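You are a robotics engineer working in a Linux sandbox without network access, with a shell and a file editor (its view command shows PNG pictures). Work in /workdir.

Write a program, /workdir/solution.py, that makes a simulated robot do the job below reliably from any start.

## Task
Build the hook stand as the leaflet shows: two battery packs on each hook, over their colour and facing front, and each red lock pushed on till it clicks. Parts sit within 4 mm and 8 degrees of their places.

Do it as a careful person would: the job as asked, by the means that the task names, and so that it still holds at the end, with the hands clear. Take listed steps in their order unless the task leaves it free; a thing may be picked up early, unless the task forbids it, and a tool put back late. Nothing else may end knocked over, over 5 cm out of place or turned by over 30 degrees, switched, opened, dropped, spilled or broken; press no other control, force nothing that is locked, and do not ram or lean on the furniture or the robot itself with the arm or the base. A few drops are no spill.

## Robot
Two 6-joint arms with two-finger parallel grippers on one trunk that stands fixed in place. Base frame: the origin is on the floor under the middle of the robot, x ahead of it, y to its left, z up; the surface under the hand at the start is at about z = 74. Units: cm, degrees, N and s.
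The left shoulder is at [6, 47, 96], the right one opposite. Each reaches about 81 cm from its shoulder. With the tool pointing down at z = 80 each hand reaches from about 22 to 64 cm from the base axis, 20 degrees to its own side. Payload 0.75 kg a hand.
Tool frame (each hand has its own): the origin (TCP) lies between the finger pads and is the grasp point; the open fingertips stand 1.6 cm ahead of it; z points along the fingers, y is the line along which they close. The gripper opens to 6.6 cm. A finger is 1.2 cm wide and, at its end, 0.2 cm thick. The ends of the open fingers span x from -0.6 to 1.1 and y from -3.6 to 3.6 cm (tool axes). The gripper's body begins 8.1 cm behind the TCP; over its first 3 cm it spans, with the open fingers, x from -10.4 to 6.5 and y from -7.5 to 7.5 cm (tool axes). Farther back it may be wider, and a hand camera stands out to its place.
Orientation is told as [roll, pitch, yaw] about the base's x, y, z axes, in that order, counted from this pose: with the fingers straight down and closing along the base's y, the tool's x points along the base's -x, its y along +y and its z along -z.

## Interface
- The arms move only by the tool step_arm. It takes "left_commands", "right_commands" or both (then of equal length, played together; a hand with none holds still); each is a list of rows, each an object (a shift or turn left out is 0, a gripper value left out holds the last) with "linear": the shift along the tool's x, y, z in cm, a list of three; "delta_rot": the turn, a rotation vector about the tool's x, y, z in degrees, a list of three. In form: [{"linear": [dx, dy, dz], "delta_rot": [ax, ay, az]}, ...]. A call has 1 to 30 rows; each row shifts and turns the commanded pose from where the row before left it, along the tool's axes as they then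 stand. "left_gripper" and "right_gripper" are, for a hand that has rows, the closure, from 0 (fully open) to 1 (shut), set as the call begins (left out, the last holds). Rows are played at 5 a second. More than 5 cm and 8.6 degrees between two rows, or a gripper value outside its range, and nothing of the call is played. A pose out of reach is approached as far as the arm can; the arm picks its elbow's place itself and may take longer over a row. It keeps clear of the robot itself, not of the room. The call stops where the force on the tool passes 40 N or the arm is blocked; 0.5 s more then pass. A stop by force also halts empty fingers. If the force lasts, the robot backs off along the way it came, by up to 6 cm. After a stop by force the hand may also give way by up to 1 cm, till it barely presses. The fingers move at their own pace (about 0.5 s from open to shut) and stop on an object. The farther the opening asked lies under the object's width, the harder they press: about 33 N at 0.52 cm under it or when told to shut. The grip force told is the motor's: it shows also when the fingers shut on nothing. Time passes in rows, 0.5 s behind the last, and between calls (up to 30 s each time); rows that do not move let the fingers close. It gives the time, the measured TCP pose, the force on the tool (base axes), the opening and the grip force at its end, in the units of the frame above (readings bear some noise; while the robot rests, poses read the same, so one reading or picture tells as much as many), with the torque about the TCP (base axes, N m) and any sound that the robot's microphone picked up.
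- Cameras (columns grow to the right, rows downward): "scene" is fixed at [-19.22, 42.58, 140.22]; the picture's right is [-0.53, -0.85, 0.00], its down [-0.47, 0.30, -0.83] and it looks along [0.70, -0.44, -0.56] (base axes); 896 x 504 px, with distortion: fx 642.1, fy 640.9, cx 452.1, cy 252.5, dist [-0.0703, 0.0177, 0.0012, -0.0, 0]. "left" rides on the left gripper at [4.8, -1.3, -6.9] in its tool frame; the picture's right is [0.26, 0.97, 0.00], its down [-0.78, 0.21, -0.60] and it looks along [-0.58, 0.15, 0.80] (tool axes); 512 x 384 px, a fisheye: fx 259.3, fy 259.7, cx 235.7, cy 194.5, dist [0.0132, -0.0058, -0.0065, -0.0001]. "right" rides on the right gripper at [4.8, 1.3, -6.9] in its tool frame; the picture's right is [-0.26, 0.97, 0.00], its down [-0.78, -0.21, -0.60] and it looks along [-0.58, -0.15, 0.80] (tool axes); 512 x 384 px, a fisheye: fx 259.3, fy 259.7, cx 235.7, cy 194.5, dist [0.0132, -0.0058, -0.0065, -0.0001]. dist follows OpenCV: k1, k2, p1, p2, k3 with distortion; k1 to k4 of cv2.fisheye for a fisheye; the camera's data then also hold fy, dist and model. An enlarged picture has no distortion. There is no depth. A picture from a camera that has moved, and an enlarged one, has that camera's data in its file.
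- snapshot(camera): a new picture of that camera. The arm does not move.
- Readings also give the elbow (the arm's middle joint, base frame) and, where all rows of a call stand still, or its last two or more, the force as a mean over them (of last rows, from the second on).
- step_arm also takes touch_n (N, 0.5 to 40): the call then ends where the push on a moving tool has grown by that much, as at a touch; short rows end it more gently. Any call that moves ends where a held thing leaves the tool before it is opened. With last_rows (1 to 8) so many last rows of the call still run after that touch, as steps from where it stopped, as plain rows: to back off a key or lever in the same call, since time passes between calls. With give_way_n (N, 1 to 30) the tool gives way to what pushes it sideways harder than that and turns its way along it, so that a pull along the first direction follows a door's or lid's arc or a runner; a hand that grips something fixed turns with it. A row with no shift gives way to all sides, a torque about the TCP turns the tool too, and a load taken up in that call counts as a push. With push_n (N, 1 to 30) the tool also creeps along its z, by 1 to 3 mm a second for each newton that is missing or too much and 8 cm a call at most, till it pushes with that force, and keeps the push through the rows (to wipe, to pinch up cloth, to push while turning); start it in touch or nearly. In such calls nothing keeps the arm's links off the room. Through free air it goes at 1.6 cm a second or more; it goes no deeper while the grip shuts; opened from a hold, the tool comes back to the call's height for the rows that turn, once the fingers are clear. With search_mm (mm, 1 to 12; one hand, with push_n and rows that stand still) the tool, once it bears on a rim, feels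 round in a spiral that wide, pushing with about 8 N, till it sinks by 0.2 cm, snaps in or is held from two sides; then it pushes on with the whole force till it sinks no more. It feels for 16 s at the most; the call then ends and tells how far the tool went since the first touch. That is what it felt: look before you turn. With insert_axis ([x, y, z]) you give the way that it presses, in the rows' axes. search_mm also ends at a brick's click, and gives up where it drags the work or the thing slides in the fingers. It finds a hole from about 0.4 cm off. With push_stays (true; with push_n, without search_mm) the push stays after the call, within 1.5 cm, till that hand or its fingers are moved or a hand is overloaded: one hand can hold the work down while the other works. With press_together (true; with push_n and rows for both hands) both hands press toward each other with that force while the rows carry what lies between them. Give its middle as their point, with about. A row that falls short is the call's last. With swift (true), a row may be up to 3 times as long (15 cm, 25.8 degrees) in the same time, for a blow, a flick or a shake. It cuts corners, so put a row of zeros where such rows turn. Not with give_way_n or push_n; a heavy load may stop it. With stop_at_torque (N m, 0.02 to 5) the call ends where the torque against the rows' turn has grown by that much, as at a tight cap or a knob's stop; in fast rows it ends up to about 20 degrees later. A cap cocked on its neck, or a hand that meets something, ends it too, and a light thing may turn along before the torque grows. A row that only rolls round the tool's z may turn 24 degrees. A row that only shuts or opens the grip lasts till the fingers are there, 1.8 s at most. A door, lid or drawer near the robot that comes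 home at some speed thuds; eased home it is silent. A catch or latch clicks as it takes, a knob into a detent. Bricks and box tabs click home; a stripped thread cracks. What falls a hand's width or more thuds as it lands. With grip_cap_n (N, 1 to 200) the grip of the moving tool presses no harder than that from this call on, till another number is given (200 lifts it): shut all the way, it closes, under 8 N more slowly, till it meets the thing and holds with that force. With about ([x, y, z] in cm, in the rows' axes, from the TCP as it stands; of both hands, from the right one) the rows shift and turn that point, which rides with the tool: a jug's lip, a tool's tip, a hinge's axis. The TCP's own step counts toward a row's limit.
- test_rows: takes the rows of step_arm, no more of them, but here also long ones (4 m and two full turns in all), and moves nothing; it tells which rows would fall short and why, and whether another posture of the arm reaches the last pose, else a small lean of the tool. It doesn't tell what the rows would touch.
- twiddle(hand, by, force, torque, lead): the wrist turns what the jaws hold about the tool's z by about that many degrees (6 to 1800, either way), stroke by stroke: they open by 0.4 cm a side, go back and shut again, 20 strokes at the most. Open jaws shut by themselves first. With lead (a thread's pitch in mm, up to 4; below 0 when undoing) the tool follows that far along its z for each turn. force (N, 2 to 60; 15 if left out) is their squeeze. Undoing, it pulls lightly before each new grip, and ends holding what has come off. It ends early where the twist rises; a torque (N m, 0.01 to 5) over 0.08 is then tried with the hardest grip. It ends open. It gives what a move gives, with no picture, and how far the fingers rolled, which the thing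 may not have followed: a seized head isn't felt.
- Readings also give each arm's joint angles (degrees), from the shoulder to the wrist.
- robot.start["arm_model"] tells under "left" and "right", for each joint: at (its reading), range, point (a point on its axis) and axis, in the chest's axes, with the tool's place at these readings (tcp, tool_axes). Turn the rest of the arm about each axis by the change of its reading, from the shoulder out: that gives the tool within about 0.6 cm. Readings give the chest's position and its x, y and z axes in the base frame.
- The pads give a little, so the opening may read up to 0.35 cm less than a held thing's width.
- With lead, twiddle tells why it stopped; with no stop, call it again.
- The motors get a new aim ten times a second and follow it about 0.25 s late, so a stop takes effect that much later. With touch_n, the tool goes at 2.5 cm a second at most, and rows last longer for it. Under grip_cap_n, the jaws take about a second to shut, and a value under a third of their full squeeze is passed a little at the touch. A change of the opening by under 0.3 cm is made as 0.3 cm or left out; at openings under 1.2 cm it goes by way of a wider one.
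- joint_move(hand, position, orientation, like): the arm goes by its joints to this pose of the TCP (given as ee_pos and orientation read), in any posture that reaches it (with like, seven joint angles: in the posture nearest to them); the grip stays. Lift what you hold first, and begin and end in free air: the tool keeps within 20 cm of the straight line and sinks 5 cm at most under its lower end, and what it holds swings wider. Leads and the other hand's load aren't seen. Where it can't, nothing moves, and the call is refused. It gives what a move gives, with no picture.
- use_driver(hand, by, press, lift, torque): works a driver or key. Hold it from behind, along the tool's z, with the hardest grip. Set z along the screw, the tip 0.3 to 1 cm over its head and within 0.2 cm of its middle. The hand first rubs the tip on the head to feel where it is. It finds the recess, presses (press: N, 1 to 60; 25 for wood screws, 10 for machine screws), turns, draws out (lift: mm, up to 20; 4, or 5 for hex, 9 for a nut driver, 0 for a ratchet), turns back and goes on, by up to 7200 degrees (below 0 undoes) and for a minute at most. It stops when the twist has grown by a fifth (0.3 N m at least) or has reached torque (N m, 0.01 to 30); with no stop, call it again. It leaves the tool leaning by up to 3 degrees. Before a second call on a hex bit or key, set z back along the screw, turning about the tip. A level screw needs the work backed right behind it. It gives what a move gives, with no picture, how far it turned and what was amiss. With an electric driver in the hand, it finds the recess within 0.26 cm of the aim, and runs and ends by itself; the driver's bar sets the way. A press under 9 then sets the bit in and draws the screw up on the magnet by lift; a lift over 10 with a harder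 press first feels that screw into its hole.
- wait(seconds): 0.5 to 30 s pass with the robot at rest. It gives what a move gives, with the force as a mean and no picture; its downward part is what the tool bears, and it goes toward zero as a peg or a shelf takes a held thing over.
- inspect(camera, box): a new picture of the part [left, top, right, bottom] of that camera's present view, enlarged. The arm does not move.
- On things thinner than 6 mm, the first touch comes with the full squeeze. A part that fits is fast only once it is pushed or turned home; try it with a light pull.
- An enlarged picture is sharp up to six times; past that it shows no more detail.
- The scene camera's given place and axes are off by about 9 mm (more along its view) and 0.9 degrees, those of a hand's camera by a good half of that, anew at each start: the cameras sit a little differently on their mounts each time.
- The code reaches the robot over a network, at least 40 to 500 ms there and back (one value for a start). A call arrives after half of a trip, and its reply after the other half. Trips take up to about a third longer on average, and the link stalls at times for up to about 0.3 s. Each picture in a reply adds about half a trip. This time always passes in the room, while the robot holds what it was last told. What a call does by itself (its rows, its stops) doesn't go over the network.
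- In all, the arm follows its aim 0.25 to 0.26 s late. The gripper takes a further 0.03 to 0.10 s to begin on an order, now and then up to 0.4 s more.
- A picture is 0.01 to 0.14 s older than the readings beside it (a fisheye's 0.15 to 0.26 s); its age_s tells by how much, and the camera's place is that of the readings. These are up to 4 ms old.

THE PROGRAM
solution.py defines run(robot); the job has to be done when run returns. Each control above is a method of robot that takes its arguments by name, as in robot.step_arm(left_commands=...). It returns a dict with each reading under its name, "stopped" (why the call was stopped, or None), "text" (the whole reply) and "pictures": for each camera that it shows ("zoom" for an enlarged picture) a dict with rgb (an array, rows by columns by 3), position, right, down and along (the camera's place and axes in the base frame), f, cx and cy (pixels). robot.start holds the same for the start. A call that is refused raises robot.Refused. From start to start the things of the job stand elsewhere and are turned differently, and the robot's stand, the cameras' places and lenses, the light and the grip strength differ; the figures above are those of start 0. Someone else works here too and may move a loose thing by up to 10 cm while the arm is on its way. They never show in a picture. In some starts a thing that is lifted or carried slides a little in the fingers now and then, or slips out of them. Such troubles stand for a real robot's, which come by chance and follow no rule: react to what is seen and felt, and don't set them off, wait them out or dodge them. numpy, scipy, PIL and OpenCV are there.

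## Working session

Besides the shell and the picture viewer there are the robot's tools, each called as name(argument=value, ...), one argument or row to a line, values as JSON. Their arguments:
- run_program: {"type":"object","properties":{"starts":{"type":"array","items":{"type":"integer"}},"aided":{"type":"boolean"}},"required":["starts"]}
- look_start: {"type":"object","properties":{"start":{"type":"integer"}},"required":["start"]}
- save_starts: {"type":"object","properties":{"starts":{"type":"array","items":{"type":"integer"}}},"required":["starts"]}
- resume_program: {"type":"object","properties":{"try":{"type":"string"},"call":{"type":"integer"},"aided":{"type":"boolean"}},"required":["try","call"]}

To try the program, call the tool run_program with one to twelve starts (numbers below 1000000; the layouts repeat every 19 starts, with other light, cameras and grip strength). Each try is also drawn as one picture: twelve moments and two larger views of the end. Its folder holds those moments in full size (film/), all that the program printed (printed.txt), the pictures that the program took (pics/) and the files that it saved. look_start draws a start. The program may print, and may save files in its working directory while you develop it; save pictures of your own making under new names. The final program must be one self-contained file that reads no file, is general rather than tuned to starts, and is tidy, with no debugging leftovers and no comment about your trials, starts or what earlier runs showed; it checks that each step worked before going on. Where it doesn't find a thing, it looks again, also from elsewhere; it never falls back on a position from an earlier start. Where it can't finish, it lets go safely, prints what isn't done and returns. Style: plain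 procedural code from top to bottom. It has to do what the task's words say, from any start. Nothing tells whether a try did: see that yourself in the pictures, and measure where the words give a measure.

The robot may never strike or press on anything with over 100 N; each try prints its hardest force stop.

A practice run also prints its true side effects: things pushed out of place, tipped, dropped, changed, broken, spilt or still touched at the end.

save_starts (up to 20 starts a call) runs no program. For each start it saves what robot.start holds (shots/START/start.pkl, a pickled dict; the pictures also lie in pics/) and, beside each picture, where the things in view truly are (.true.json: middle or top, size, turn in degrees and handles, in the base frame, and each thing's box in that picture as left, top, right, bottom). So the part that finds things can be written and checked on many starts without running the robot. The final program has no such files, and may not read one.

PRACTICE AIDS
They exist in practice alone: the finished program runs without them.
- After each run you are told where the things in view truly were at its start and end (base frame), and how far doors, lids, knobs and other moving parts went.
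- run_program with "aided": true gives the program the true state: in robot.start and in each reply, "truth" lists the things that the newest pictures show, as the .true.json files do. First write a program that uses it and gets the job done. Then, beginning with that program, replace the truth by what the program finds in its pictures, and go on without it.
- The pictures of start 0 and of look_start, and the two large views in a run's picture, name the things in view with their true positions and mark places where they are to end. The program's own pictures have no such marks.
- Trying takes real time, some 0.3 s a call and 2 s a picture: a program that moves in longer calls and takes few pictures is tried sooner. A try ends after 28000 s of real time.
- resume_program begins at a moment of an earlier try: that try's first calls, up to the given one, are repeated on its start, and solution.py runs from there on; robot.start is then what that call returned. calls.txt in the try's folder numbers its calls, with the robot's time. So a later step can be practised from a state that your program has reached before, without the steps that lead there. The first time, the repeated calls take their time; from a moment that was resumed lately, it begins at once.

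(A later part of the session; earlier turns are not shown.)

```bash
cd /workdir/src; cat c_motion.py
```

```text
# ---------------------------------------------------------------- moving

SAG = np.array([0, 0.16, 0.15, 0.64, 0.28, 0])          # degrees that a joint gives per N m of weight
GIVE = np.array([0.65, 0.16, 0.15, 0.64, 0.28, 0.6])     # degrees of aim that make it press with 1 N m
DEAD_BAND = np.array([0.3, 0.19, 0.19, 0.05, 0.03, 0.3])  # degrees that it trails by friction, plus 0.07 per N m


class Setback(Exception):
    """A step did not work; the caller looks at how things stand and goes on from there."""


def joints(w, hand):
    return w['nodes'][hand]['q'] + w['nodes'][hand]['zero']


def held_by(w, hand):
    return next((name for name, node in w['nodes'].items() if node['parent'] == hand and 'shape' in node), None)


def reset_aim(w, hand):
    """Sets the motors' aim, which a stop leaves unknown, to where the arm is."""
    arm = w['nodes'][hand]
    q = arm['q'] - SAG * gravity_torque(hand, arm['q'])
    arm.update(aim=forward(hand, q), push=np.zeros(6), drift=np.zeros(6))
    angles = Rotation.from_matrix(arm['aim'][:3, :3] @ TOOL_DOWN).as_euler('xyz', degrees=True)
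    try:
        take_readings(w, w['robot'].joint_move(hand=hand, position=arm['aim'][:3, 3].tolist(),
                                               orientation=angles.tolist(), like=np.insert(q, 2, 0).tolist()))
    except w['robot'].Refused:
        pass


def send_rows(w, hand, rows, **options):
    for k in range(0, len(rows), 30):
        reply = w['robot'].step_arm(**{hand + '_commands': rows[k:k + 30]}, **options)
        take_readings(w, reply)
        if reply['stopped']:
            reset_aim(w, hand)
            raise Setback('the %s arm stopped: %s' % (hand, reply['stopped']))
    return reply


def play(w, hand, path, still=3, free=True, torque=None, pace=4.8, **options):
    """Leads the arm through these true joint angles, aiming off for weight, friction and the torque to be exerted."""
    arm = w['nodes'][hand]
    rows, at = [], arm['q']
    for q in path:
        wanted = q - arm['zero']
        weight = gravity_torque(hand, wanted)
        moves = np.abs(wanted - at) > 0.04
        arm['push'] = np.where(moves, np.sign(wanted - at), 0.5 * arm['push']) if torque is None else np.tanh(2 * torque)
        at = np.where(moves, wanted, at)
        aim = wanted - SAG * weight - arm['drift'] + arm['push'] * (DEAD_BAND + 0.07 * np.abs(weight))
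        for T in blend(arm['aim'], forward(hand, aim if torque is None else aim + GIVE * torque), pace, 1.73 * pace):
            d = twist(inv(arm['aim']) @ T)
            rows.append({'linear': d[3:].tolist(), 'delta_rot': d[:3].tolist()})
            arm['aim'] = T
    reply = send_rows(w, hand, rows + [{}] * still, **options)
    if free:
        arm['drift'] = np.clip(arm['drift'] + 0.5 * (arm['q'] - at), -2, 2)
    return reply


def press(w, hand, T, force):
    """Makes the hand, which something stops at the tool pose T, press on it with this force (base axes)."""
    q = inverse(hand, T)
    torque = np.degrees(0.01) * (np.array(force, float) @ T[:3, :3]) @ screws(hand, q)[3:]
    return play(w, hand, [q], free=False, torque=torque, pace=1.2)


def reachable(q, margin=0.0):
    return ((q > LOWEST + margin) & (q < HIGHEST - margin)).all(-1)


def go_straight(w, hand, T, step=2.0, **options):
    path = inverse(hand, blend(where(w, hand), T, step))
    if not reachable(path, -4).all() or np.abs(np.diff(np.vstack([joints(w, hand), path]), axis=0)).max() > 40:
        raise Setback('the %s arm cannot go straight there' % hand)
    return play(w, hand, path, **options)


def settle(w, hand, T, within=0.09, tries=3, **options):
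    """Goes straight to the tool pose T and corrects what is left; returns how far off the tool ends."""
    for _ in range(tries):
        go_straight(w, hand, T, **options)
        off = twist(inv(T) @ where(w, hand))
        if norm(off[3:]) < within and norm(off[:3]) < 5 * within:
            break
    return norm(off[3:])


def set_grip(w, hand, opening, force=200):
    w['nodes'][hand]['shut'] = opening == 0
    closure = float(np.clip(1 - opening / FULL_OPENING, 0, 1))
    rows = [{}] * (3 if force == 200 else 7)
    return send_rows(w, hand, rows, **{hand + '_gripper': closure, 'grip_cap_n': force})


def hand_points(hand, width):
    """Sample points of a gripper in its tool frame, and the room that each should keep."""
    points = np.vstack([carry(T, shape['points']) for _, shape, T in gripper_bodies(hand, np.eye(4), width)])
    return points, np.interp(points[:, 2], (-8, -3, 1.6), (0.6, 0.3, 0))


def arm_room(hand, q, points, margin, scene):
    """The clearance of the hand (given by its points) and the forearm in each of the postures q."""
    _, elbow, tool = arm_frames(hand, q)
    return np.minimum(clearance(scene, carry(tool, points), margin), clearance(scene, carry(elbow, LINK['points']), 0.8))


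def obstacles(w, hand, leave_out=(), more=()):
    return scenery(thing_bodies(w, leave_out) + arm_bodies(w, OTHER[hand]) + [('trunk', TRUNK, np.eye(4)), *more])


def joint_line(hand, a, b):
    """Postures from a (left out) to b, spaced for one row each."""
    tools = forward(hand, np.linspace(a, b, 9))
    d = twist(inv(tools[:-1]) @ tools[1:])
    n = int(8 * max(norm(d[:, 3:], axis=1).max() / 3.5, norm(d[:, :3], axis=1).max() / 7)) + 1
    return np.linspace(a, b, n + 1)[1:]


def find_way(w, hand, goal):
    """Postures that lead the arm, and what it holds, to the goal posture without touching anything."""
    load = held_by(w, hand)
    points, margin = hand_points(hand, w['nodes'][hand]['width'])
    if load:
        cargo = carry(w['nodes'][load]['T'], w['nodes'][load]['shape']['points'])
        points, margin = np.vstack([points, cargo]), np.r_[margin, np.zeros(len(cargo))]
    scene = obstacles(w, hand, [load])
    ends = np.array([joints(w, hand), goal])
    end_room, end_places = arm_room(hand, ends, points, margin, scene), forward(hand, ends)[:, :3, 3]

    def is_clear(a, b):
        q = np.linspace(a, b, 2 * len(joint_line(hand, a, b)) + 1)
        away = norm(forward(hand, q)[:, None, :3, 3] - end_places, axis=2)
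        needed = np.minimum((np.minimum(end_room, 1.0) - 0.25 + 0.15 * away).min(1), 1.3)
        return all((arm_room(hand, q[k::4], points, margin, scene) >= needed[k::4]).all() for k in range(min(4, len(q))))

    if is_clear(*ends):
        return joint_line(hand, *ends)
    random = np.random.default_rng(0)
    trees = [[[ends[0]]], [[ends[1]]]]
    for trial in range(300):
        side, size = trial % 2, min(4 + trial * 0.6, 35)
        branch = trees[side][random.integers(len(trees[side])) if trial > 60 else 0]
        jump = random.normal(size=6) * [0.5, 0.5, 0.7, 1, 0.7, 1] - [0, 0.8, 0, 0, 0, 0]
        q = np.clip(branch[-1] + size * jump + random.uniform(0, 0.4) * (ends[1 - side] - branch[-1]), LOWEST, HIGHEST)
        if is_clear(branch[-1], q):
            trees[side].append(branch + [q])
            for other in [trees[1 - side][0]] + trees[1 - side][1:][-3:]:
                if is_clear(q, other[-1]):
                    stops = (branch + [q] + other[::-1])[::1 - 2 * side]
                    return np.vstack([np.vstack([joint_line(hand, a, b), b]) for a, b in zip(stops, stops[1:])])
    raise Setback('the %s arm finds no free way' % hand)


def travel(w, hand, goal, **options):
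    """Moves the arm to a posture or tool pose through free air."""
    q = inverse(hand, goal) if goal.ndim == 2 else goal
    if not reachable(q, -4):
        raise Setback('the %s arm cannot reach there' % hand)
    play(w, hand, find_way(w, hand, q), still=4, **options)


def rest(w, hand):
    if np.abs(joints(w, hand) - REST).max() > 8:
        travel(w, hand, REST)


# ---------------------------------------------------------------- choosing grasps

DOWN = pose(turn=(0, 180, 0))
BACK_OFF = 4.5
PASS_COST = 5.0


def pinches(points, turns, depth, width, cost, risk=0):
    """Grasps (tool poses in the part's frame) that pinch each point, in each turn, so deep behind the fingertips."""
    turns = np.reshape(turns, (-1, 4, 4))
    return [{'tool': pose(point) @ turn @ roll @ pose((0.08 * depth - 0.35, 0, depth - 1.6)), 'point': np.array(point, float),
             'width': width, 'cost': cost(point), 'risk': risk}
            for point in points for turn in turns for roll in spin('z', (0, 180))]


def grasps_for(kind):
    """Ways to hold a part; the cost says how unfit a way is for putting the part in its place, the risk how insecure."""
    around = np.arange(0, 360, 15)
    sideways = spin('x', np.arange(-75, 76, 15)) @ spin('z', 90) @ DOWN
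    if kind == 'bar':
        level = spin('z', around) @ spin('x', 90) @ spin('y', -90) @ DOWN
        return (pinches([(0, y, 1.35) for y in (0, 7.4, -7.4)], sideways, 0.3, 1.0, lambda p: 0.2 * abs(p[1]))
                + pinches([(0, y, 1.55) for y in (0, 7.4, -7.4)], level, 0.35, 3.1, lambda p: 0.2 * abs(p[1])))
    if kind == 'pack':
        edges = [(0, 0, z) for z in (3.4, 1.7, 0, -1.7, -3.4)]
        askew = spin('z', (-14, -8, 8, 14))[:, None] @ spin('y', (-80, -70, -60, -50)) @ DOWN
        return (pinches(edges, spin('y', around) @ DOWN, 0.6, 5.6, lambda p: 0.15 * (3.4 - p[2]))
                + pinches(edges[:3], askew, 1.1, 5.5, lambda p: 2, 4)
                + pinches([(0, y, 2.8) for y in (1.8, -1.8)], sideways, 0.3, 0.26, lambda p: 2))
    round_about = spin('x', np.arange(0, 360, 22.5))[:, None] @ spin('y', np.arange(-72, 73, 12)) @ DOWN
    if kind == 'hook':
        along = carry(PEG, box((-2.6, -4.2, -5.8, -7.4), 0, 0))
        return (pinches(along, round_about, 0.7, 0.4, lambda p: 0.6 * (-2.6 - p[0]))
                + pinches(along[:2], round_about, 0.3, 0.4, lambda p: 0.6 * (-2.6 - p[0]), 3))
    ends = spin('x', np.arange(0, 360, 22.5)) @ spin('z', 90) @ DOWN
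    return pinches([(-0.1, 0, 0)], round_about, 0.4, 1.8, lambda p: 0) + pinches([(0, 0, 0)], ends, 0.3, 2.0, lambda p: np.inf)


def opening_for(grasp):
    return min(grasp['width'] + 1.7, FULL_OPENING)


def backed_off(tool, distances=BACK_OFF):
    return tool @ pose(np.multiply.outer(distances, (0, 0, -1)))


def make_kind(solids, kind, symmetries):
    shape = make_shape(solids)
    scene, grasps = scenery([(kind, shape, np.eye(4))]), []
    clouds = {}
    for grasp in grasps_for(kind):
        if grasp['width'] not in clouds:
            clouds[grasp['width']] = hand_points('left', opening_for(grasp))[0]
        if clearance(scene, carry(backed_off(grasp['tool'], np.array([0, 2.0])), clouds[grasp['width']]), most=0.5).min() > 0.35:
            grasps.append(grasp)
    return {'name': kind, 'grasps': grasps, 'symmetries': symmetries}


def strain(q):
    """How awkward a posture is; infinite beyond the joints' limits."""
    beyond = np.maximum([-30, -40, 48, -140, 32, -140] - q, q - [80, 55, 140, 140, 92, 140]).clip(0) / [30, 30, 20, 30, 18, 30]
    return np.where(reachable(q, 1.0), (beyond ** 2).sum(-1), np.inf)


def postures(hand, tools, way):
    """For tool poses in the part's frame: the postures along the part's way, and backing off from its end."""
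    tools = tools[..., None, :, :]
    return inverse(hand, np.concatenate([way @ tools, backed_off(way[-1] @ tools, np.array([2, BACK_OFF]))], -3))


def reach_cost(hand, tools, way):
    q = postures(hand, tools, way)
    camera_up = (way[-1] @ tools)[..., 2, :3] @ [-0.58, 0, 0.8]
    return np.where(np.ptp(q, axis=-2).max(-1) < 50, strain(q).max(-1), np.inf) + 1.5 * (camera_up + 1)


def room_cost(hand, grasp, way, scene):
    """Grows as the open hand's clearance along the way shrinks; infinite if it would touch something."""
    q = postures(hand, grasp['tool'], way)
    points, margin = hand_points(hand, opening_for(grasp))
    if carry(forward(hand, q[len(way) - 1]), points)[:, 2].min() < BOARD_TOP - 1.5:
        return np.inf
    room = arm_room(hand, q, points, margin, scene).min()
    if room < 0.03 and (room < -0.3 or arm_room(hand, q, points, margin / 2, scene).min() < 0.03):
        return np.inf
    return max(0.7 - room, 0) * 3 + max(-room, 0) * 15


def turned(grasp, symmetry):
    """The same hold on the part after the part's frame is renamed by one of its symmetries."""
    return dict(grasp, tool=symmetry @ grasp['tool'], point=symmetry[:3, :3] @ grasp['point'] + symmetry[:3, 3],
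                symmetry=symmetry)


def tools_of(grasps):
    return np.array([grasp['tool'] for grasp in grasps])


def workable(hand, grasps, way, scene, most, extra=0.0):
    """Up to so many (cost, grasp) pairs with which the hand can take the part along the way, cheapest first."""
    costs = reach_cost(hand, tools_of(grasps), way) + [grasp['risk'] for grasp in grasps] + extra
    found = []
    for k in np.argsort(costs)[:np.isfinite(costs).sum()]:
        cost = costs[k] + room_cost(hand, grasps[k], way, scene)
        if np.isfinite(cost):
            found.append((cost, grasps[k]))
            if len(found) == most:
                break
    return sorted(found, key=lambda pair: pair[0])


def passing_costs(giver, grasp, grasps):
    """For each of the grasps: how tight it is for the other hand to take it while the giver holds the part."""
    tools = tools_of(grasps)
    apart = np.degrees(np.arccos(np.clip(tools[:, :3, 2] @ grasp['tool'][:3, 2], -1, 1)))
    room = np.where(apart > 55, 2.0, 0)
    scene = scenery([body for width in (grasp['width'], opening_for(grasp)) for body in gripper_bodies(giver, grasp['tool'], width)])
    for width in {g['width'] for g in grasps}:
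        same = np.nonzero((room > 0) & [g['width'] == width for g in grasps])[0]
        for opening in (opening_for({'width': width}), width):
            points, margin = hand_points(OTHER[giver], opening)
            for k in range(0, len(same), 100):
                some = same[k:k + 100]
                room[some] = np.minimum(room[some], clearance(scene, carry(tools[some], points), 1.5 * margin))
    return np.where(room > 0.28, 1.5 / room.clip(0.28, 1.5) - 1 + (np.maximum(90 - apart, 0) / 30) ** 2, np.inf)


def meeting(w, name, holds, scene):
    """The cost and the part's pose for passing it between two (hand, grasp) holds."""
    turns = pose(turn=Rotation.random(1500, 0).as_rotvec(degrees=True))
    middle = np.mean([grasp['point'] for _, grasp in holds], axis=0)
    places = carry(where(w, 'kit'), box((-24, -17), (-12, 0, 12), (11, 19, 27)))
    parts = (pose(places)[:, None] @ turns @ pose(-middle)).reshape(-1, 4, 4)
    costs = 0.06 * (parts[:, 2, :3] @ middle + parts[:, 2, 3] - BOARD_TOP)
    for hand, grasp in holds:
        q = inverse(hand, parts @ grasp['tool'])
        costs = costs + strain(q) + 0.5 * ((parts @ grasp['tool'])[:, 2, :3] @ [-0.58, 0, 0.8] + 1)
        parts, costs = parts[np.isfinite(costs)], costs[np.isfinite(costs)]
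    for k in np.argsort(costs)[:150]:
        room = [clearance(scene, carry(parts[k:k + 1], w['nodes'][name]['shape']['points']), most=3.0)[0] - 1]
        links = []
        for hand, grasp in holds:
            q = postures(hand, grasp['tool'], parts[k:k + 1])
            fine = np.isfinite(strain(q)).all() and np.ptp(q, axis=0).max() < 30
            room.append(arm_room(hand, q, *hand_points(hand, opening_for(grasp)), scene).min() if fine else 0)
            links.append(arm_frames(hand, q[0])[1])
        room.append(clearance(scenery([('arm', LINK, links[0])]), carry(links[1], LINK['points'])[None], 5)[0])
        if min(room) > 1.5:
            return costs[k], parts[k]
    return np.inf, None


def lifting_way(w, name):
    return pose(np.outer((3.2, 1.6, 0), (0, 0, 1))) @ where(w, name)


def fixtures(w, leave_out=()):
    return scenery(thing_bodies(w, leave_out) + [('trunk', TRUNK, np.eye(4))])


def grasps_in_place(w, name, way):
    """(cost, hand, grasp) options, cheapest first, for moving a part along a short way from where it is."""
    grasps, way = w['nodes'][name]['kind']['grasps'], np.concatenate([way, where(w, name)[None], way[-1:]])
    scene, unfit = fixtures(w, [name]), np.array([grasp['cost'] for grasp in grasps])
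    options = [(cost, hand, grasp) for hand in SIDE for cost, grasp in workable(hand, grasps, way, scene, 40, unfit)]
    if not options:
        raise Setback('no hand can get at the %s' % name)
    return sorted(options, key=lambda option: option[0])


def plan(w, name, way, most_passes=3):
    """The cheapest chain of holds that takes the part to the end of its way.

    A chain is a list of (hand, grasp, pose of the part when that hand takes it); None if there is none.
    """
    node, kind = w['nodes'][name], w['nodes'][name]['kind']
    scene = fixtures(w, [name])
    if node['parent'] in SIDE:
        firsts = {node['parent']: [(0, dict(w['nodes'][node['parent']]['grasp'], tool=inv(node['T'])))]}
    else:
        firsts = {hand: workable(hand, kind['grasps'], lifting_way(w, name), scene, 150) for hand in SIDE}
    best = (np.inf, None)
    for hand, options in firsts.items():
        options = [(cost + grasp['cost'], turned(grasp, s)) for cost, grasp in options for s in kind['symmetries']]
        if options:
            costs, grasps = zip(*options)
            for cost, grasp in workable(hand, grasps, way, scene, 5, np.array(costs))[:1]:
                if cost < best[0]:
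                    best = cost, [(hand, turned(grasp, inv(grasp['symmetry'])), None)]
    chains = [(cost, [(hand, grasp, None)]) for hand, options in firsts.items() for cost, grasp in options[:60]]
    lasts = {}
    for passes in range(1, most_passes + 1):
        if best[0] < PASS_COST * passes + 3:
            break
        finished, longer = [], []
        for cost, chain in chains:
            giver, taker = chain[-1][0], OTHER[chain[-1][0]]
            if taker not in lasts:
                fitting = workable(taker, kind['grasps'], way, scene, 60, np.array([g['cost'] for g in kind['grasps']]))
                lasts[taker] = [(c, turned(grasp, inv(s))) for s in kind['symmetries'] for c, grasp in fitting]
            if lasts[taker]:
                ends, grasps = zip(*lasts[taker])
                total = cost + PASS_COST + np.array(ends) + passing_costs(giver, chain[-1][1], grasps)
                finished += [(total[k], chain, grasps[k]) for k in np.argsort(total)[:3] if np.isfinite(total[k])]
        for cost, chain, grasp in sorted(finished, key=lambda entry: entry[0])[:12]:
            chain = chain + [(OTHER[chain[-1][0]], grasp, None)]
            for k in range(1, len(chain)):
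                if cost < best[0]:
                    extra, part = meeting(w, name, [hold[:2] for hold in chain[k - 1:k + 1]], scene)
                    cost, chain[k] = cost + extra - 1, (*chain[k][:2], part)
            if cost < best[0]:
                best = cost, chain
        if best[0] < PASS_COST * (passes + 1) + 3 or passes == most_passes:
            break
        random = np.random.default_rng(passes)
        for cost, chain in sorted(chains, key=lambda entry: entry[0] + random.uniform(0, 2))[:6]:
            total = cost + PASS_COST + passing_costs(chain[-1][0], chain[-1][1], kind['grasps']) + [g['risk'] for g in kind['grasps']]
            longer += [(total[k], chain + [(OTHER[chain[-1][0]], kind['grasps'][k], None)])
                       for k in np.argsort(total + random.uniform(0, 2, len(total)))[:15] if np.isfinite(total[k])]
        chains = longer
    return best
```

```bash
cd /workdir/src; cat d_job.py e_steps.py
```

```text
# ---------------------------------------------------------------- finding the kit

def likeness(picture, material):
    """For each pixel, from 0 to 1: how much it looks like this strong colour."""
    colour, wanted = tint(picture['image'])[..., :2], TINTS[MATERIALS.index(material), :2]
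    along = colour @ wanted / (wanted @ wanted)
    across = colour @ (wanted[::-1] * [1, -1]) / (wanted @ wanted) / np.maximum(along, 0.5)
    return (np.clip((along - 0.45) / 0.25, 0, 1) * np.exp(-(across / 0.35) ** 2)).astype(np.float32)


def find_kit(w, eye):
    """Slides the kit's pattern of coloured things over the table till it matches a picture; True if its outlines fit."""
    picture = take_picture(w, eye)
    marks = [(colour, (-11.2, y, 0.6)) for colour, y in LABELS.items()] + [('red', (-13.5, y, 0.9)) for y in RACK_PLACES]
    marks += [(colour, (x, y, 7)) for x, y, colour in PACK_SLOTS]
    grid = box(np.arange(35, 80), np.arange(-25, 26), np.arange(-15, 16, 5))
    places = pose(grid * [1, 1, 0] + [0, 0, BOARD_TOP], grid * [0, 0, 1])
    blur = picture['f'] * (0.015 if eye == 'scene' else 0.05)
    at = project(picture, carry(inv(where(w, picture['camera'])) @ places, np.array([point for _, point in marks])))
    seen = ((at > 0) & (at < picture['image'].shape[1::-1])).all(2)
    score = 0
    for colour in {colour for colour, _ in marks}:
        near = np.sqrt(cv2.GaussianBlur(likeness(picture, colour), (0, 0), blur)).clip(0, 0.5) * 2
        score = score + (pixels(near, at) * seen)[:, [c == colour for c, _ in marks]].sum(1)
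    put(w, 'kit', None, places[score.argmax()], (0.05, 0.05, 2.5, 1.5, 1.5, 0.1))
    result = measure(w, [picture], [body[0] for body in thing_bodies(w)], 0.68)
    return bool(result) and result['support'] >= 0.68


def start_world(robot):
    w = {'robot': robot, 'nodes': {}, 'P': np.zeros((0, 0)), 'heard': ''}
    for hand in SIDE:
        add_node(w, hand, (0.7, 0.7, 0.7, 2.2, 2.2, 2.2), parent=None, zero=np.zeros(6))
    take_readings(w, robot.start)
    for eye, lens in robot.start['pictures'].items():
        parent = eye if eye in SIDE else None
        mount = inv(w['nodes'][eye]['tool'] if parent else np.eye(4)) @ camera_reading(lens)
        spread = (0.4, 0.4, 0.4, 0.35, 0.35, 0.7) if parent else (0.7, 0.7, 0.7, 0.6, 0.6, 1.3)
        add_node(w, eye + ' camera', spread, parent=parent, T=mount, mount=mount, lens=lens)
    add_node(w, 'kit', np.zeros(6), parent=None, T=pose((55, 0, BOARD_TOP)), shape=make_shape(kit_solids(), 5))
    add_node(w, 'stand', (0.03, 0.03, 0.5, 0.2, 0.2, 0.02), parent='kit', T=pose((-0.53, 0, 0)), shape=make_shape(stand_solids(), 5))

    def add_part(name, kind, solids, at, spread):
        add_node(w, name, spread, parent='kit', T=pose(at), shape=make_shape(solids), kind=kind)

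    bar = make_kind(bar_solids(), 'bar', spin('z', (0, 180)))
    hook = make_kind(hook_solids(), 'hook', spin('z', (0,)))
    pack = make_kind(pack_solids('teal'), 'pack', spin('z', (0,)))
    lock = make_kind(lock_solids(), 'lock', spin('x', np.arange(0, 360, 22.5)))
    add_part('crossbar', bar, bar_solids(), (-20, 0, 0), (0.1, 1, 0.5, 0.15, 0.4, 0.03))
    for k, y in enumerate(RACK_PLACES):
        add_part('hook %d' % (k + 1), hook, hook_solids(), (3.5, y, 5.53), (0.5, 1.5, 1.5, 0.08, 0.3, 0.08))
        add_part('lock %d' % (k + 1), lock, lock_solids(), (-13.5, y, 0.9), (0.1, 0.5, 3, 0.25, 0.15, 0.03))
    for x, y, colour in PACK_SLOTS:
        name = '%s pack %d' % (colour, 1 + ('%s pack 1' % colour in w['nodes']))
        add_part(name, pack, pack_solids(colour), (x, y, 4.75), (0.3, 1.5, 1.5, 0.1, 0.4, 0.04))
    return w


SURVEY = [((46, 14, 79, 0, 87, 31), 6.6), ((59, 10, 91, -14, 58, 104), 1.5),
          ((42, -4, 107, -6, 42, -140), 4.0), ((25, -1, 98, 0, 82, 25), 6.6)]


def survey(w):
    """Finds the kit, then learns the errors of both arms and of all cameras from a few views of it.

    The crossbar, and any part that these views do not show in its holder, is left to be searched for.
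    """
    w['nodes']['crossbar']['lost'] = True
    for hand in SIDE:
        reset_aim(w, hand)
    found = find_kit(w, 'scene')
    for hand in SIDE:
        rest(w, hand)
    found = found or find_kit(w, 'scene')
    for hand, (posture, _) in itertools.product(SIDE, SURVEY):
        if not found:
            travel(w, hand, np.array(posture, float))
            found = find_kit(w, hand)
            rest(w, hand)
    if not found:
        raise Setback('the kit is nowhere to be seen')
    seen = [observe(w, [take_picture(w, 'scene')])]
    for hand in SIDE:
        for posture, opening in SURVEY:
            travel(w, hand, np.array(posture, float), **{hand + '_gripper': 1 - opening / FULL_OPENING})
            picture = take_picture(w, hand)
            measure(w, [picture], [hand])
            seen.append(observe(w, [picture]))
        rest(w, hand)
    for name, node in w['nodes'].items():
        if 'kind' in node and np.median([support[name] for support in seen if name in support] or 0) < 0.6:
            node['lost'] = True


# ---------------------------------------------------------------- looking

def points_of(w, *names):
    return np.vstack([carry(where(w, name), w['nodes'][name]['shape']['points']) for name in names])


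def look(w, eyes, *names, points=None):
    """Corrects the estimate by pictures of these things; returns the first one's support (None: not in view)."""
    points = points_of(w, names[0]) if points is None else points
    return observe(w, [take_picture(w, eye, points) for eye in eyes], names).get(names[0])


def confirm(w, eyes, *names, **options):
    support = look(w, eyes, *names, **options)
    if support is not None and support < 0.6:
        raise Setback('the %s is not where it was thought to be' % names[0])


def share_seen(scene, eye, points):
    return (cast(scene, eye, points - eye)[0] > 1 - 0.8 / norm(points - eye, axis=1)).mean()


def aim_camera(w, hand, points, unlike=(), busy=(), overview=False):
    """Moves a hand to where its camera has a free view of the points, from a side unlike these directions.

    It keeps clear of the busy bodies, too, and for an overview it stays high.  Returns whether it found such a place.
    """
    target = (points.min(0) + points.max(0)) / 2
    ahead = np.array([(-4, 0, 21), (-7, 0, 28)] if overview else [(3.5, 0, 12), (3.5, 0, 20)])
    choices = box(np.arange(-180, 180, 22.5), np.arange(0, 46 if overview else 91, 15), (0, 90, 180, 270))
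    tools = pose(target) @ spin('z', choices[:, 0]) @ spin('y', -choices[:, 1]) @ DOWN @ spin('z', choices[:, 2])
    tools = (tools[:, None] @ pose(-ahead)).reshape(-1, 4, 4)
    q, eyes = inverse(hand, tools), (tools @ w['nodes'][hand + ' camera']['T'])[:, :3, 3]
    costs = 0.6 * strain(q) + np.abs(q - joints(w, hand)).max(1) / 300
    costs[overview & (tools[:, 2, 3] < BOARD_TOP + 21)] = np.inf
    for direction in unlike:
        costs += 2 * (unit(target - eyes) @ direction) ** 4
    scene = obstacles(w, hand, more=busy)
    some = points[::max(len(points) // 30, 1)]
    for k in np.argsort(costs)[:min(200, np.isfinite(costs).sum())]:
        costs[k] -= 1 + 5 * share_seen(scene, eyes[k], some)
    for k in np.argsort(costs)[:min(80, np.isfinite(costs).sum())]:
        if arm_room(hand, q[k:k + 1], *hand_points(hand, w['nodes'][hand]['width']), scene)[0] > 1.8:
            travel(w, hand, q[k])
            return True
    return False


def view_of(w, eye, points):
    return unit(points.mean(0) - where(w, eye + ' camera')[:3, 3])


# ---------------------------------------------------------------- handling parts

SQUEEZE = {'bar': 200, 'hook': 200, 'lock': 200, 'pack': 14}


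def rename_frame(w, name, symmetry):
    """Describes a held part by its frame turned by one of its symmetries."""
    node = w['nodes'][name]
    w['nodes'][node['parent']]['grasp'] = turned(w['nodes'][node['parent']]['grasp'], symmetry)
    F = np.eye(len(w['P']))
    F[node['slot'], node['slot']] = adjoint(symmetry)
    w['P'] = F @ w['P'] @ F.T
    node['T'] = node['T'] @ inv(symmetry)


def may_have_slid(w, name, amount=1.0):
    """Admits that a held part may have turned or shifted between the pads."""
    hand = w['nodes'][name]['parent']
    loosen(w, name, amount * np.array([0.7, 2, 0.7, 0.1, 0.03, 0.1]), w['nodes'][hand]['grasp']['point'])


def clamp(w, hand, name, grasp):
    """The shut pads have centred the part; along them it keeps its place."""
    off = twist(where(w, name, hand) @ grasp['tool']) * [0, 1, 0, 1, 0, 1]
    w['nodes'][hand]['grasp'] = grasp
    put(w, name, hand, untwist(off) @ inv(grasp['tool']), np.zeros(6))
    loosen(w, name, (1.5, 2, 1.5, 0.15, 0.07, 0.15), grasp['point'])


def still_holds(w, hand):
    arm = w['nodes'][hand]
    return held_by(w, hand) is not None and arm['width'] > max(arm['grasp']['width'] - 0.7, 0.1)


def open_and_back_off(w, hand, grasp):
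    set_grip(w, hand, opening_for(grasp))
    go_straight(w, hand, backed_off(where(w, hand)), step=1.0)


def let_go(w, hand, name, parent):
    """Opens the hand, leaves the part with its new parent and backs off."""
    attach(w, name, parent)
    open_and_back_off(w, hand, w['nodes'][hand]['grasp'])


def grip(w, hand, name, grasp):
    """Closes the hand on a part that rests somewhere or that the other hand holds."""
    node = w['nodes'][name]
    giver = node['parent'] if node['parent'] in SIDE else None
    eyes = hand, giver or 'scene'
    set_grip(w, hand, opening_for(grasp))
    travel(w, hand, backed_off(where(w, name) @ grasp['tool']))
    for distance in (2.0, 0):
        confirm(w, eyes, name)
        settle(w, hand, backed_off(where(w, name) @ grasp['tool'], distance), within=0.4 if distance else 0.2, step=1.0)
    confirm(w, [hand], name)
    if norm((where(w, hand, name) - grasp['tool'])[:3, 3]) > 0.2:
        settle(w, hand, where(w, name) @ grasp['tool'], within=0.15)
    set_grip(w, hand, 0, SQUEEZE[node['kind']['name']])
    if not -0.5 < w['nodes'][hand]['width'] - grasp['width'] < 0.3:
        open_and_back_off(w, hand, grasp)
        raise Setback('the %s hand missed the %s' % (hand, name))
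    clamp(w, hand, name, grasp)
    if giver:
        open_and_back_off(w, giver, w['nodes'][giver]['grasp'])
        may_have_slid(w, name)
        confirm(w, eyes, name)
        rest(w, giver)


def pick_up(w, hand, name, grasp):
    """Grips a resting part and lifts it out of its holder; lets it be if it jams there."""
    holder = w['nodes'][name]['parent']
    grip(w, hand, name, grasp)
    start = where(w, hand)
    for height in (1.2, 2.2, 3.4):
        go_straight(w, hand, pose((0, 0, height)) @ start, step=0.6, pace=0.8, free=False)
        if where(w, hand)[2, 3] < start[2, 3] + height - 0.6:
            go_straight(w, hand, start, step=0.6, pace=0.8, free=False)
            let_go(w, hand, name, holder)
            loosen(w, name, (2, 3, 2, 0.1, 0.15, 0.3))
            raise Setback('the %s jams' % name)
    may_have_slid(w, name)
    confirm(w, (hand, 'scene'), name)


def put_down(w, hand):
    """Sets what the hand holds on a free place of the board."""
    name, arm = held_by(w, hand), w['nodes'][hand]
    part = w['nodes'][name]
    choices = box((-20, -17), np.arange(-16, 17, 4), np.arange(-180, 180, 22.5))
    turns = spin('z', choices[:, 2])[:, None] @ resting_turns(part['shape'])[0]
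    tools = ((where(w, 'kit') @ pose(choices * [1, 1, 0] + [0, 0, 0.25]))[:, None] @ turns).reshape(-1, 4, 4) @ inv(part['T'])
    q = inverse(hand, pose(np.outer((0, 4), (0, 0, 1))) @ tools[:, None])
    costs, scene = strain(q).max(1) + 3 * tools[:, 2, 2], obstacles(w, hand, [name])
    points, margin = hand_points(hand, opening_for(arm['grasp']))
    points, margin = np.vstack([points, carry(part['T'], part['shape']['points'])]), np.pad(margin, (0, len(part['shape']['points'])))
    for k in np.argsort(costs)[:np.isfinite(costs).sum()]:
        if arm_room(hand, q[k], points, margin, scene).min() > 0.1:
            travel(w, hand, q[k, 1])
            ease(w, hand, pose((0, 0, -0.2)) @ tools[k])
            let_go(w, hand, name, 'kit')
            loosen(w, name, (3, 3, 3, 0.2, 0.2, 0.2))
            return
    raise Setback('there is no place to put the %s down' % name)


def fetch(w, name, way):
    """Gets the part into a hand that can take it along its way; returns that hand."""
    for _ in range(5):
        chain = plan(w, name, way)[1]
        if chain is None:
            raise Setback('no hand can take the %s to its place' % name)
        holder = w['nodes'][name]['parent']
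        if holder not in SIDE:
            rest(w, OTHER[chain[0][0]])
            pick_up(w, chain[0][0], name, chain[0][1])
        elif len(chain) > 1:
            hand, grasp, part = chain[1]
            travel(w, holder, part @ inv(w['nodes'][name]['T']))
            may_have_slid(w, name)
            confirm(w, (holder, 'scene'), name)
            grip(w, hand, name, grasp)
        else:
            rename_frame(w, name, inv(chain[0][1]['symmetry']))
            return holder
    raise Setback('the %s goes from hand to hand in vain' % name)


def tool_for(w, name, base, goal):
    """The tool pose that gives the held part this pose in the base's frame."""
    return where(w, base) @ goal @ inv(w['nodes'][name]['T'])


def misses(w, name, base, goal, points):
    """How far these points of the part are from where the goal pose has them, in the base's axes."""
    return carry(where(w, name, base), np.array(points, float)) - carry(goal, np.array(points, float))


def ease(w, hand, T, most=6.0, within=0.17):
    """Moves gently to the tool pose T, pushing with about so many N at most; True if it got there."""
    arm = w['nodes'][hand]
    drift = arm['drift']
    for _ in range(5):
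        reply = go_straight(w, hand, T, step=0.5, pace=0.6)
        there = norm((where(w, hand) - T)[:3, 3]) < within
        if there or norm(reply[hand + '_mean force']) > most:
            break
    arm['drift'] = drift
    return there
```

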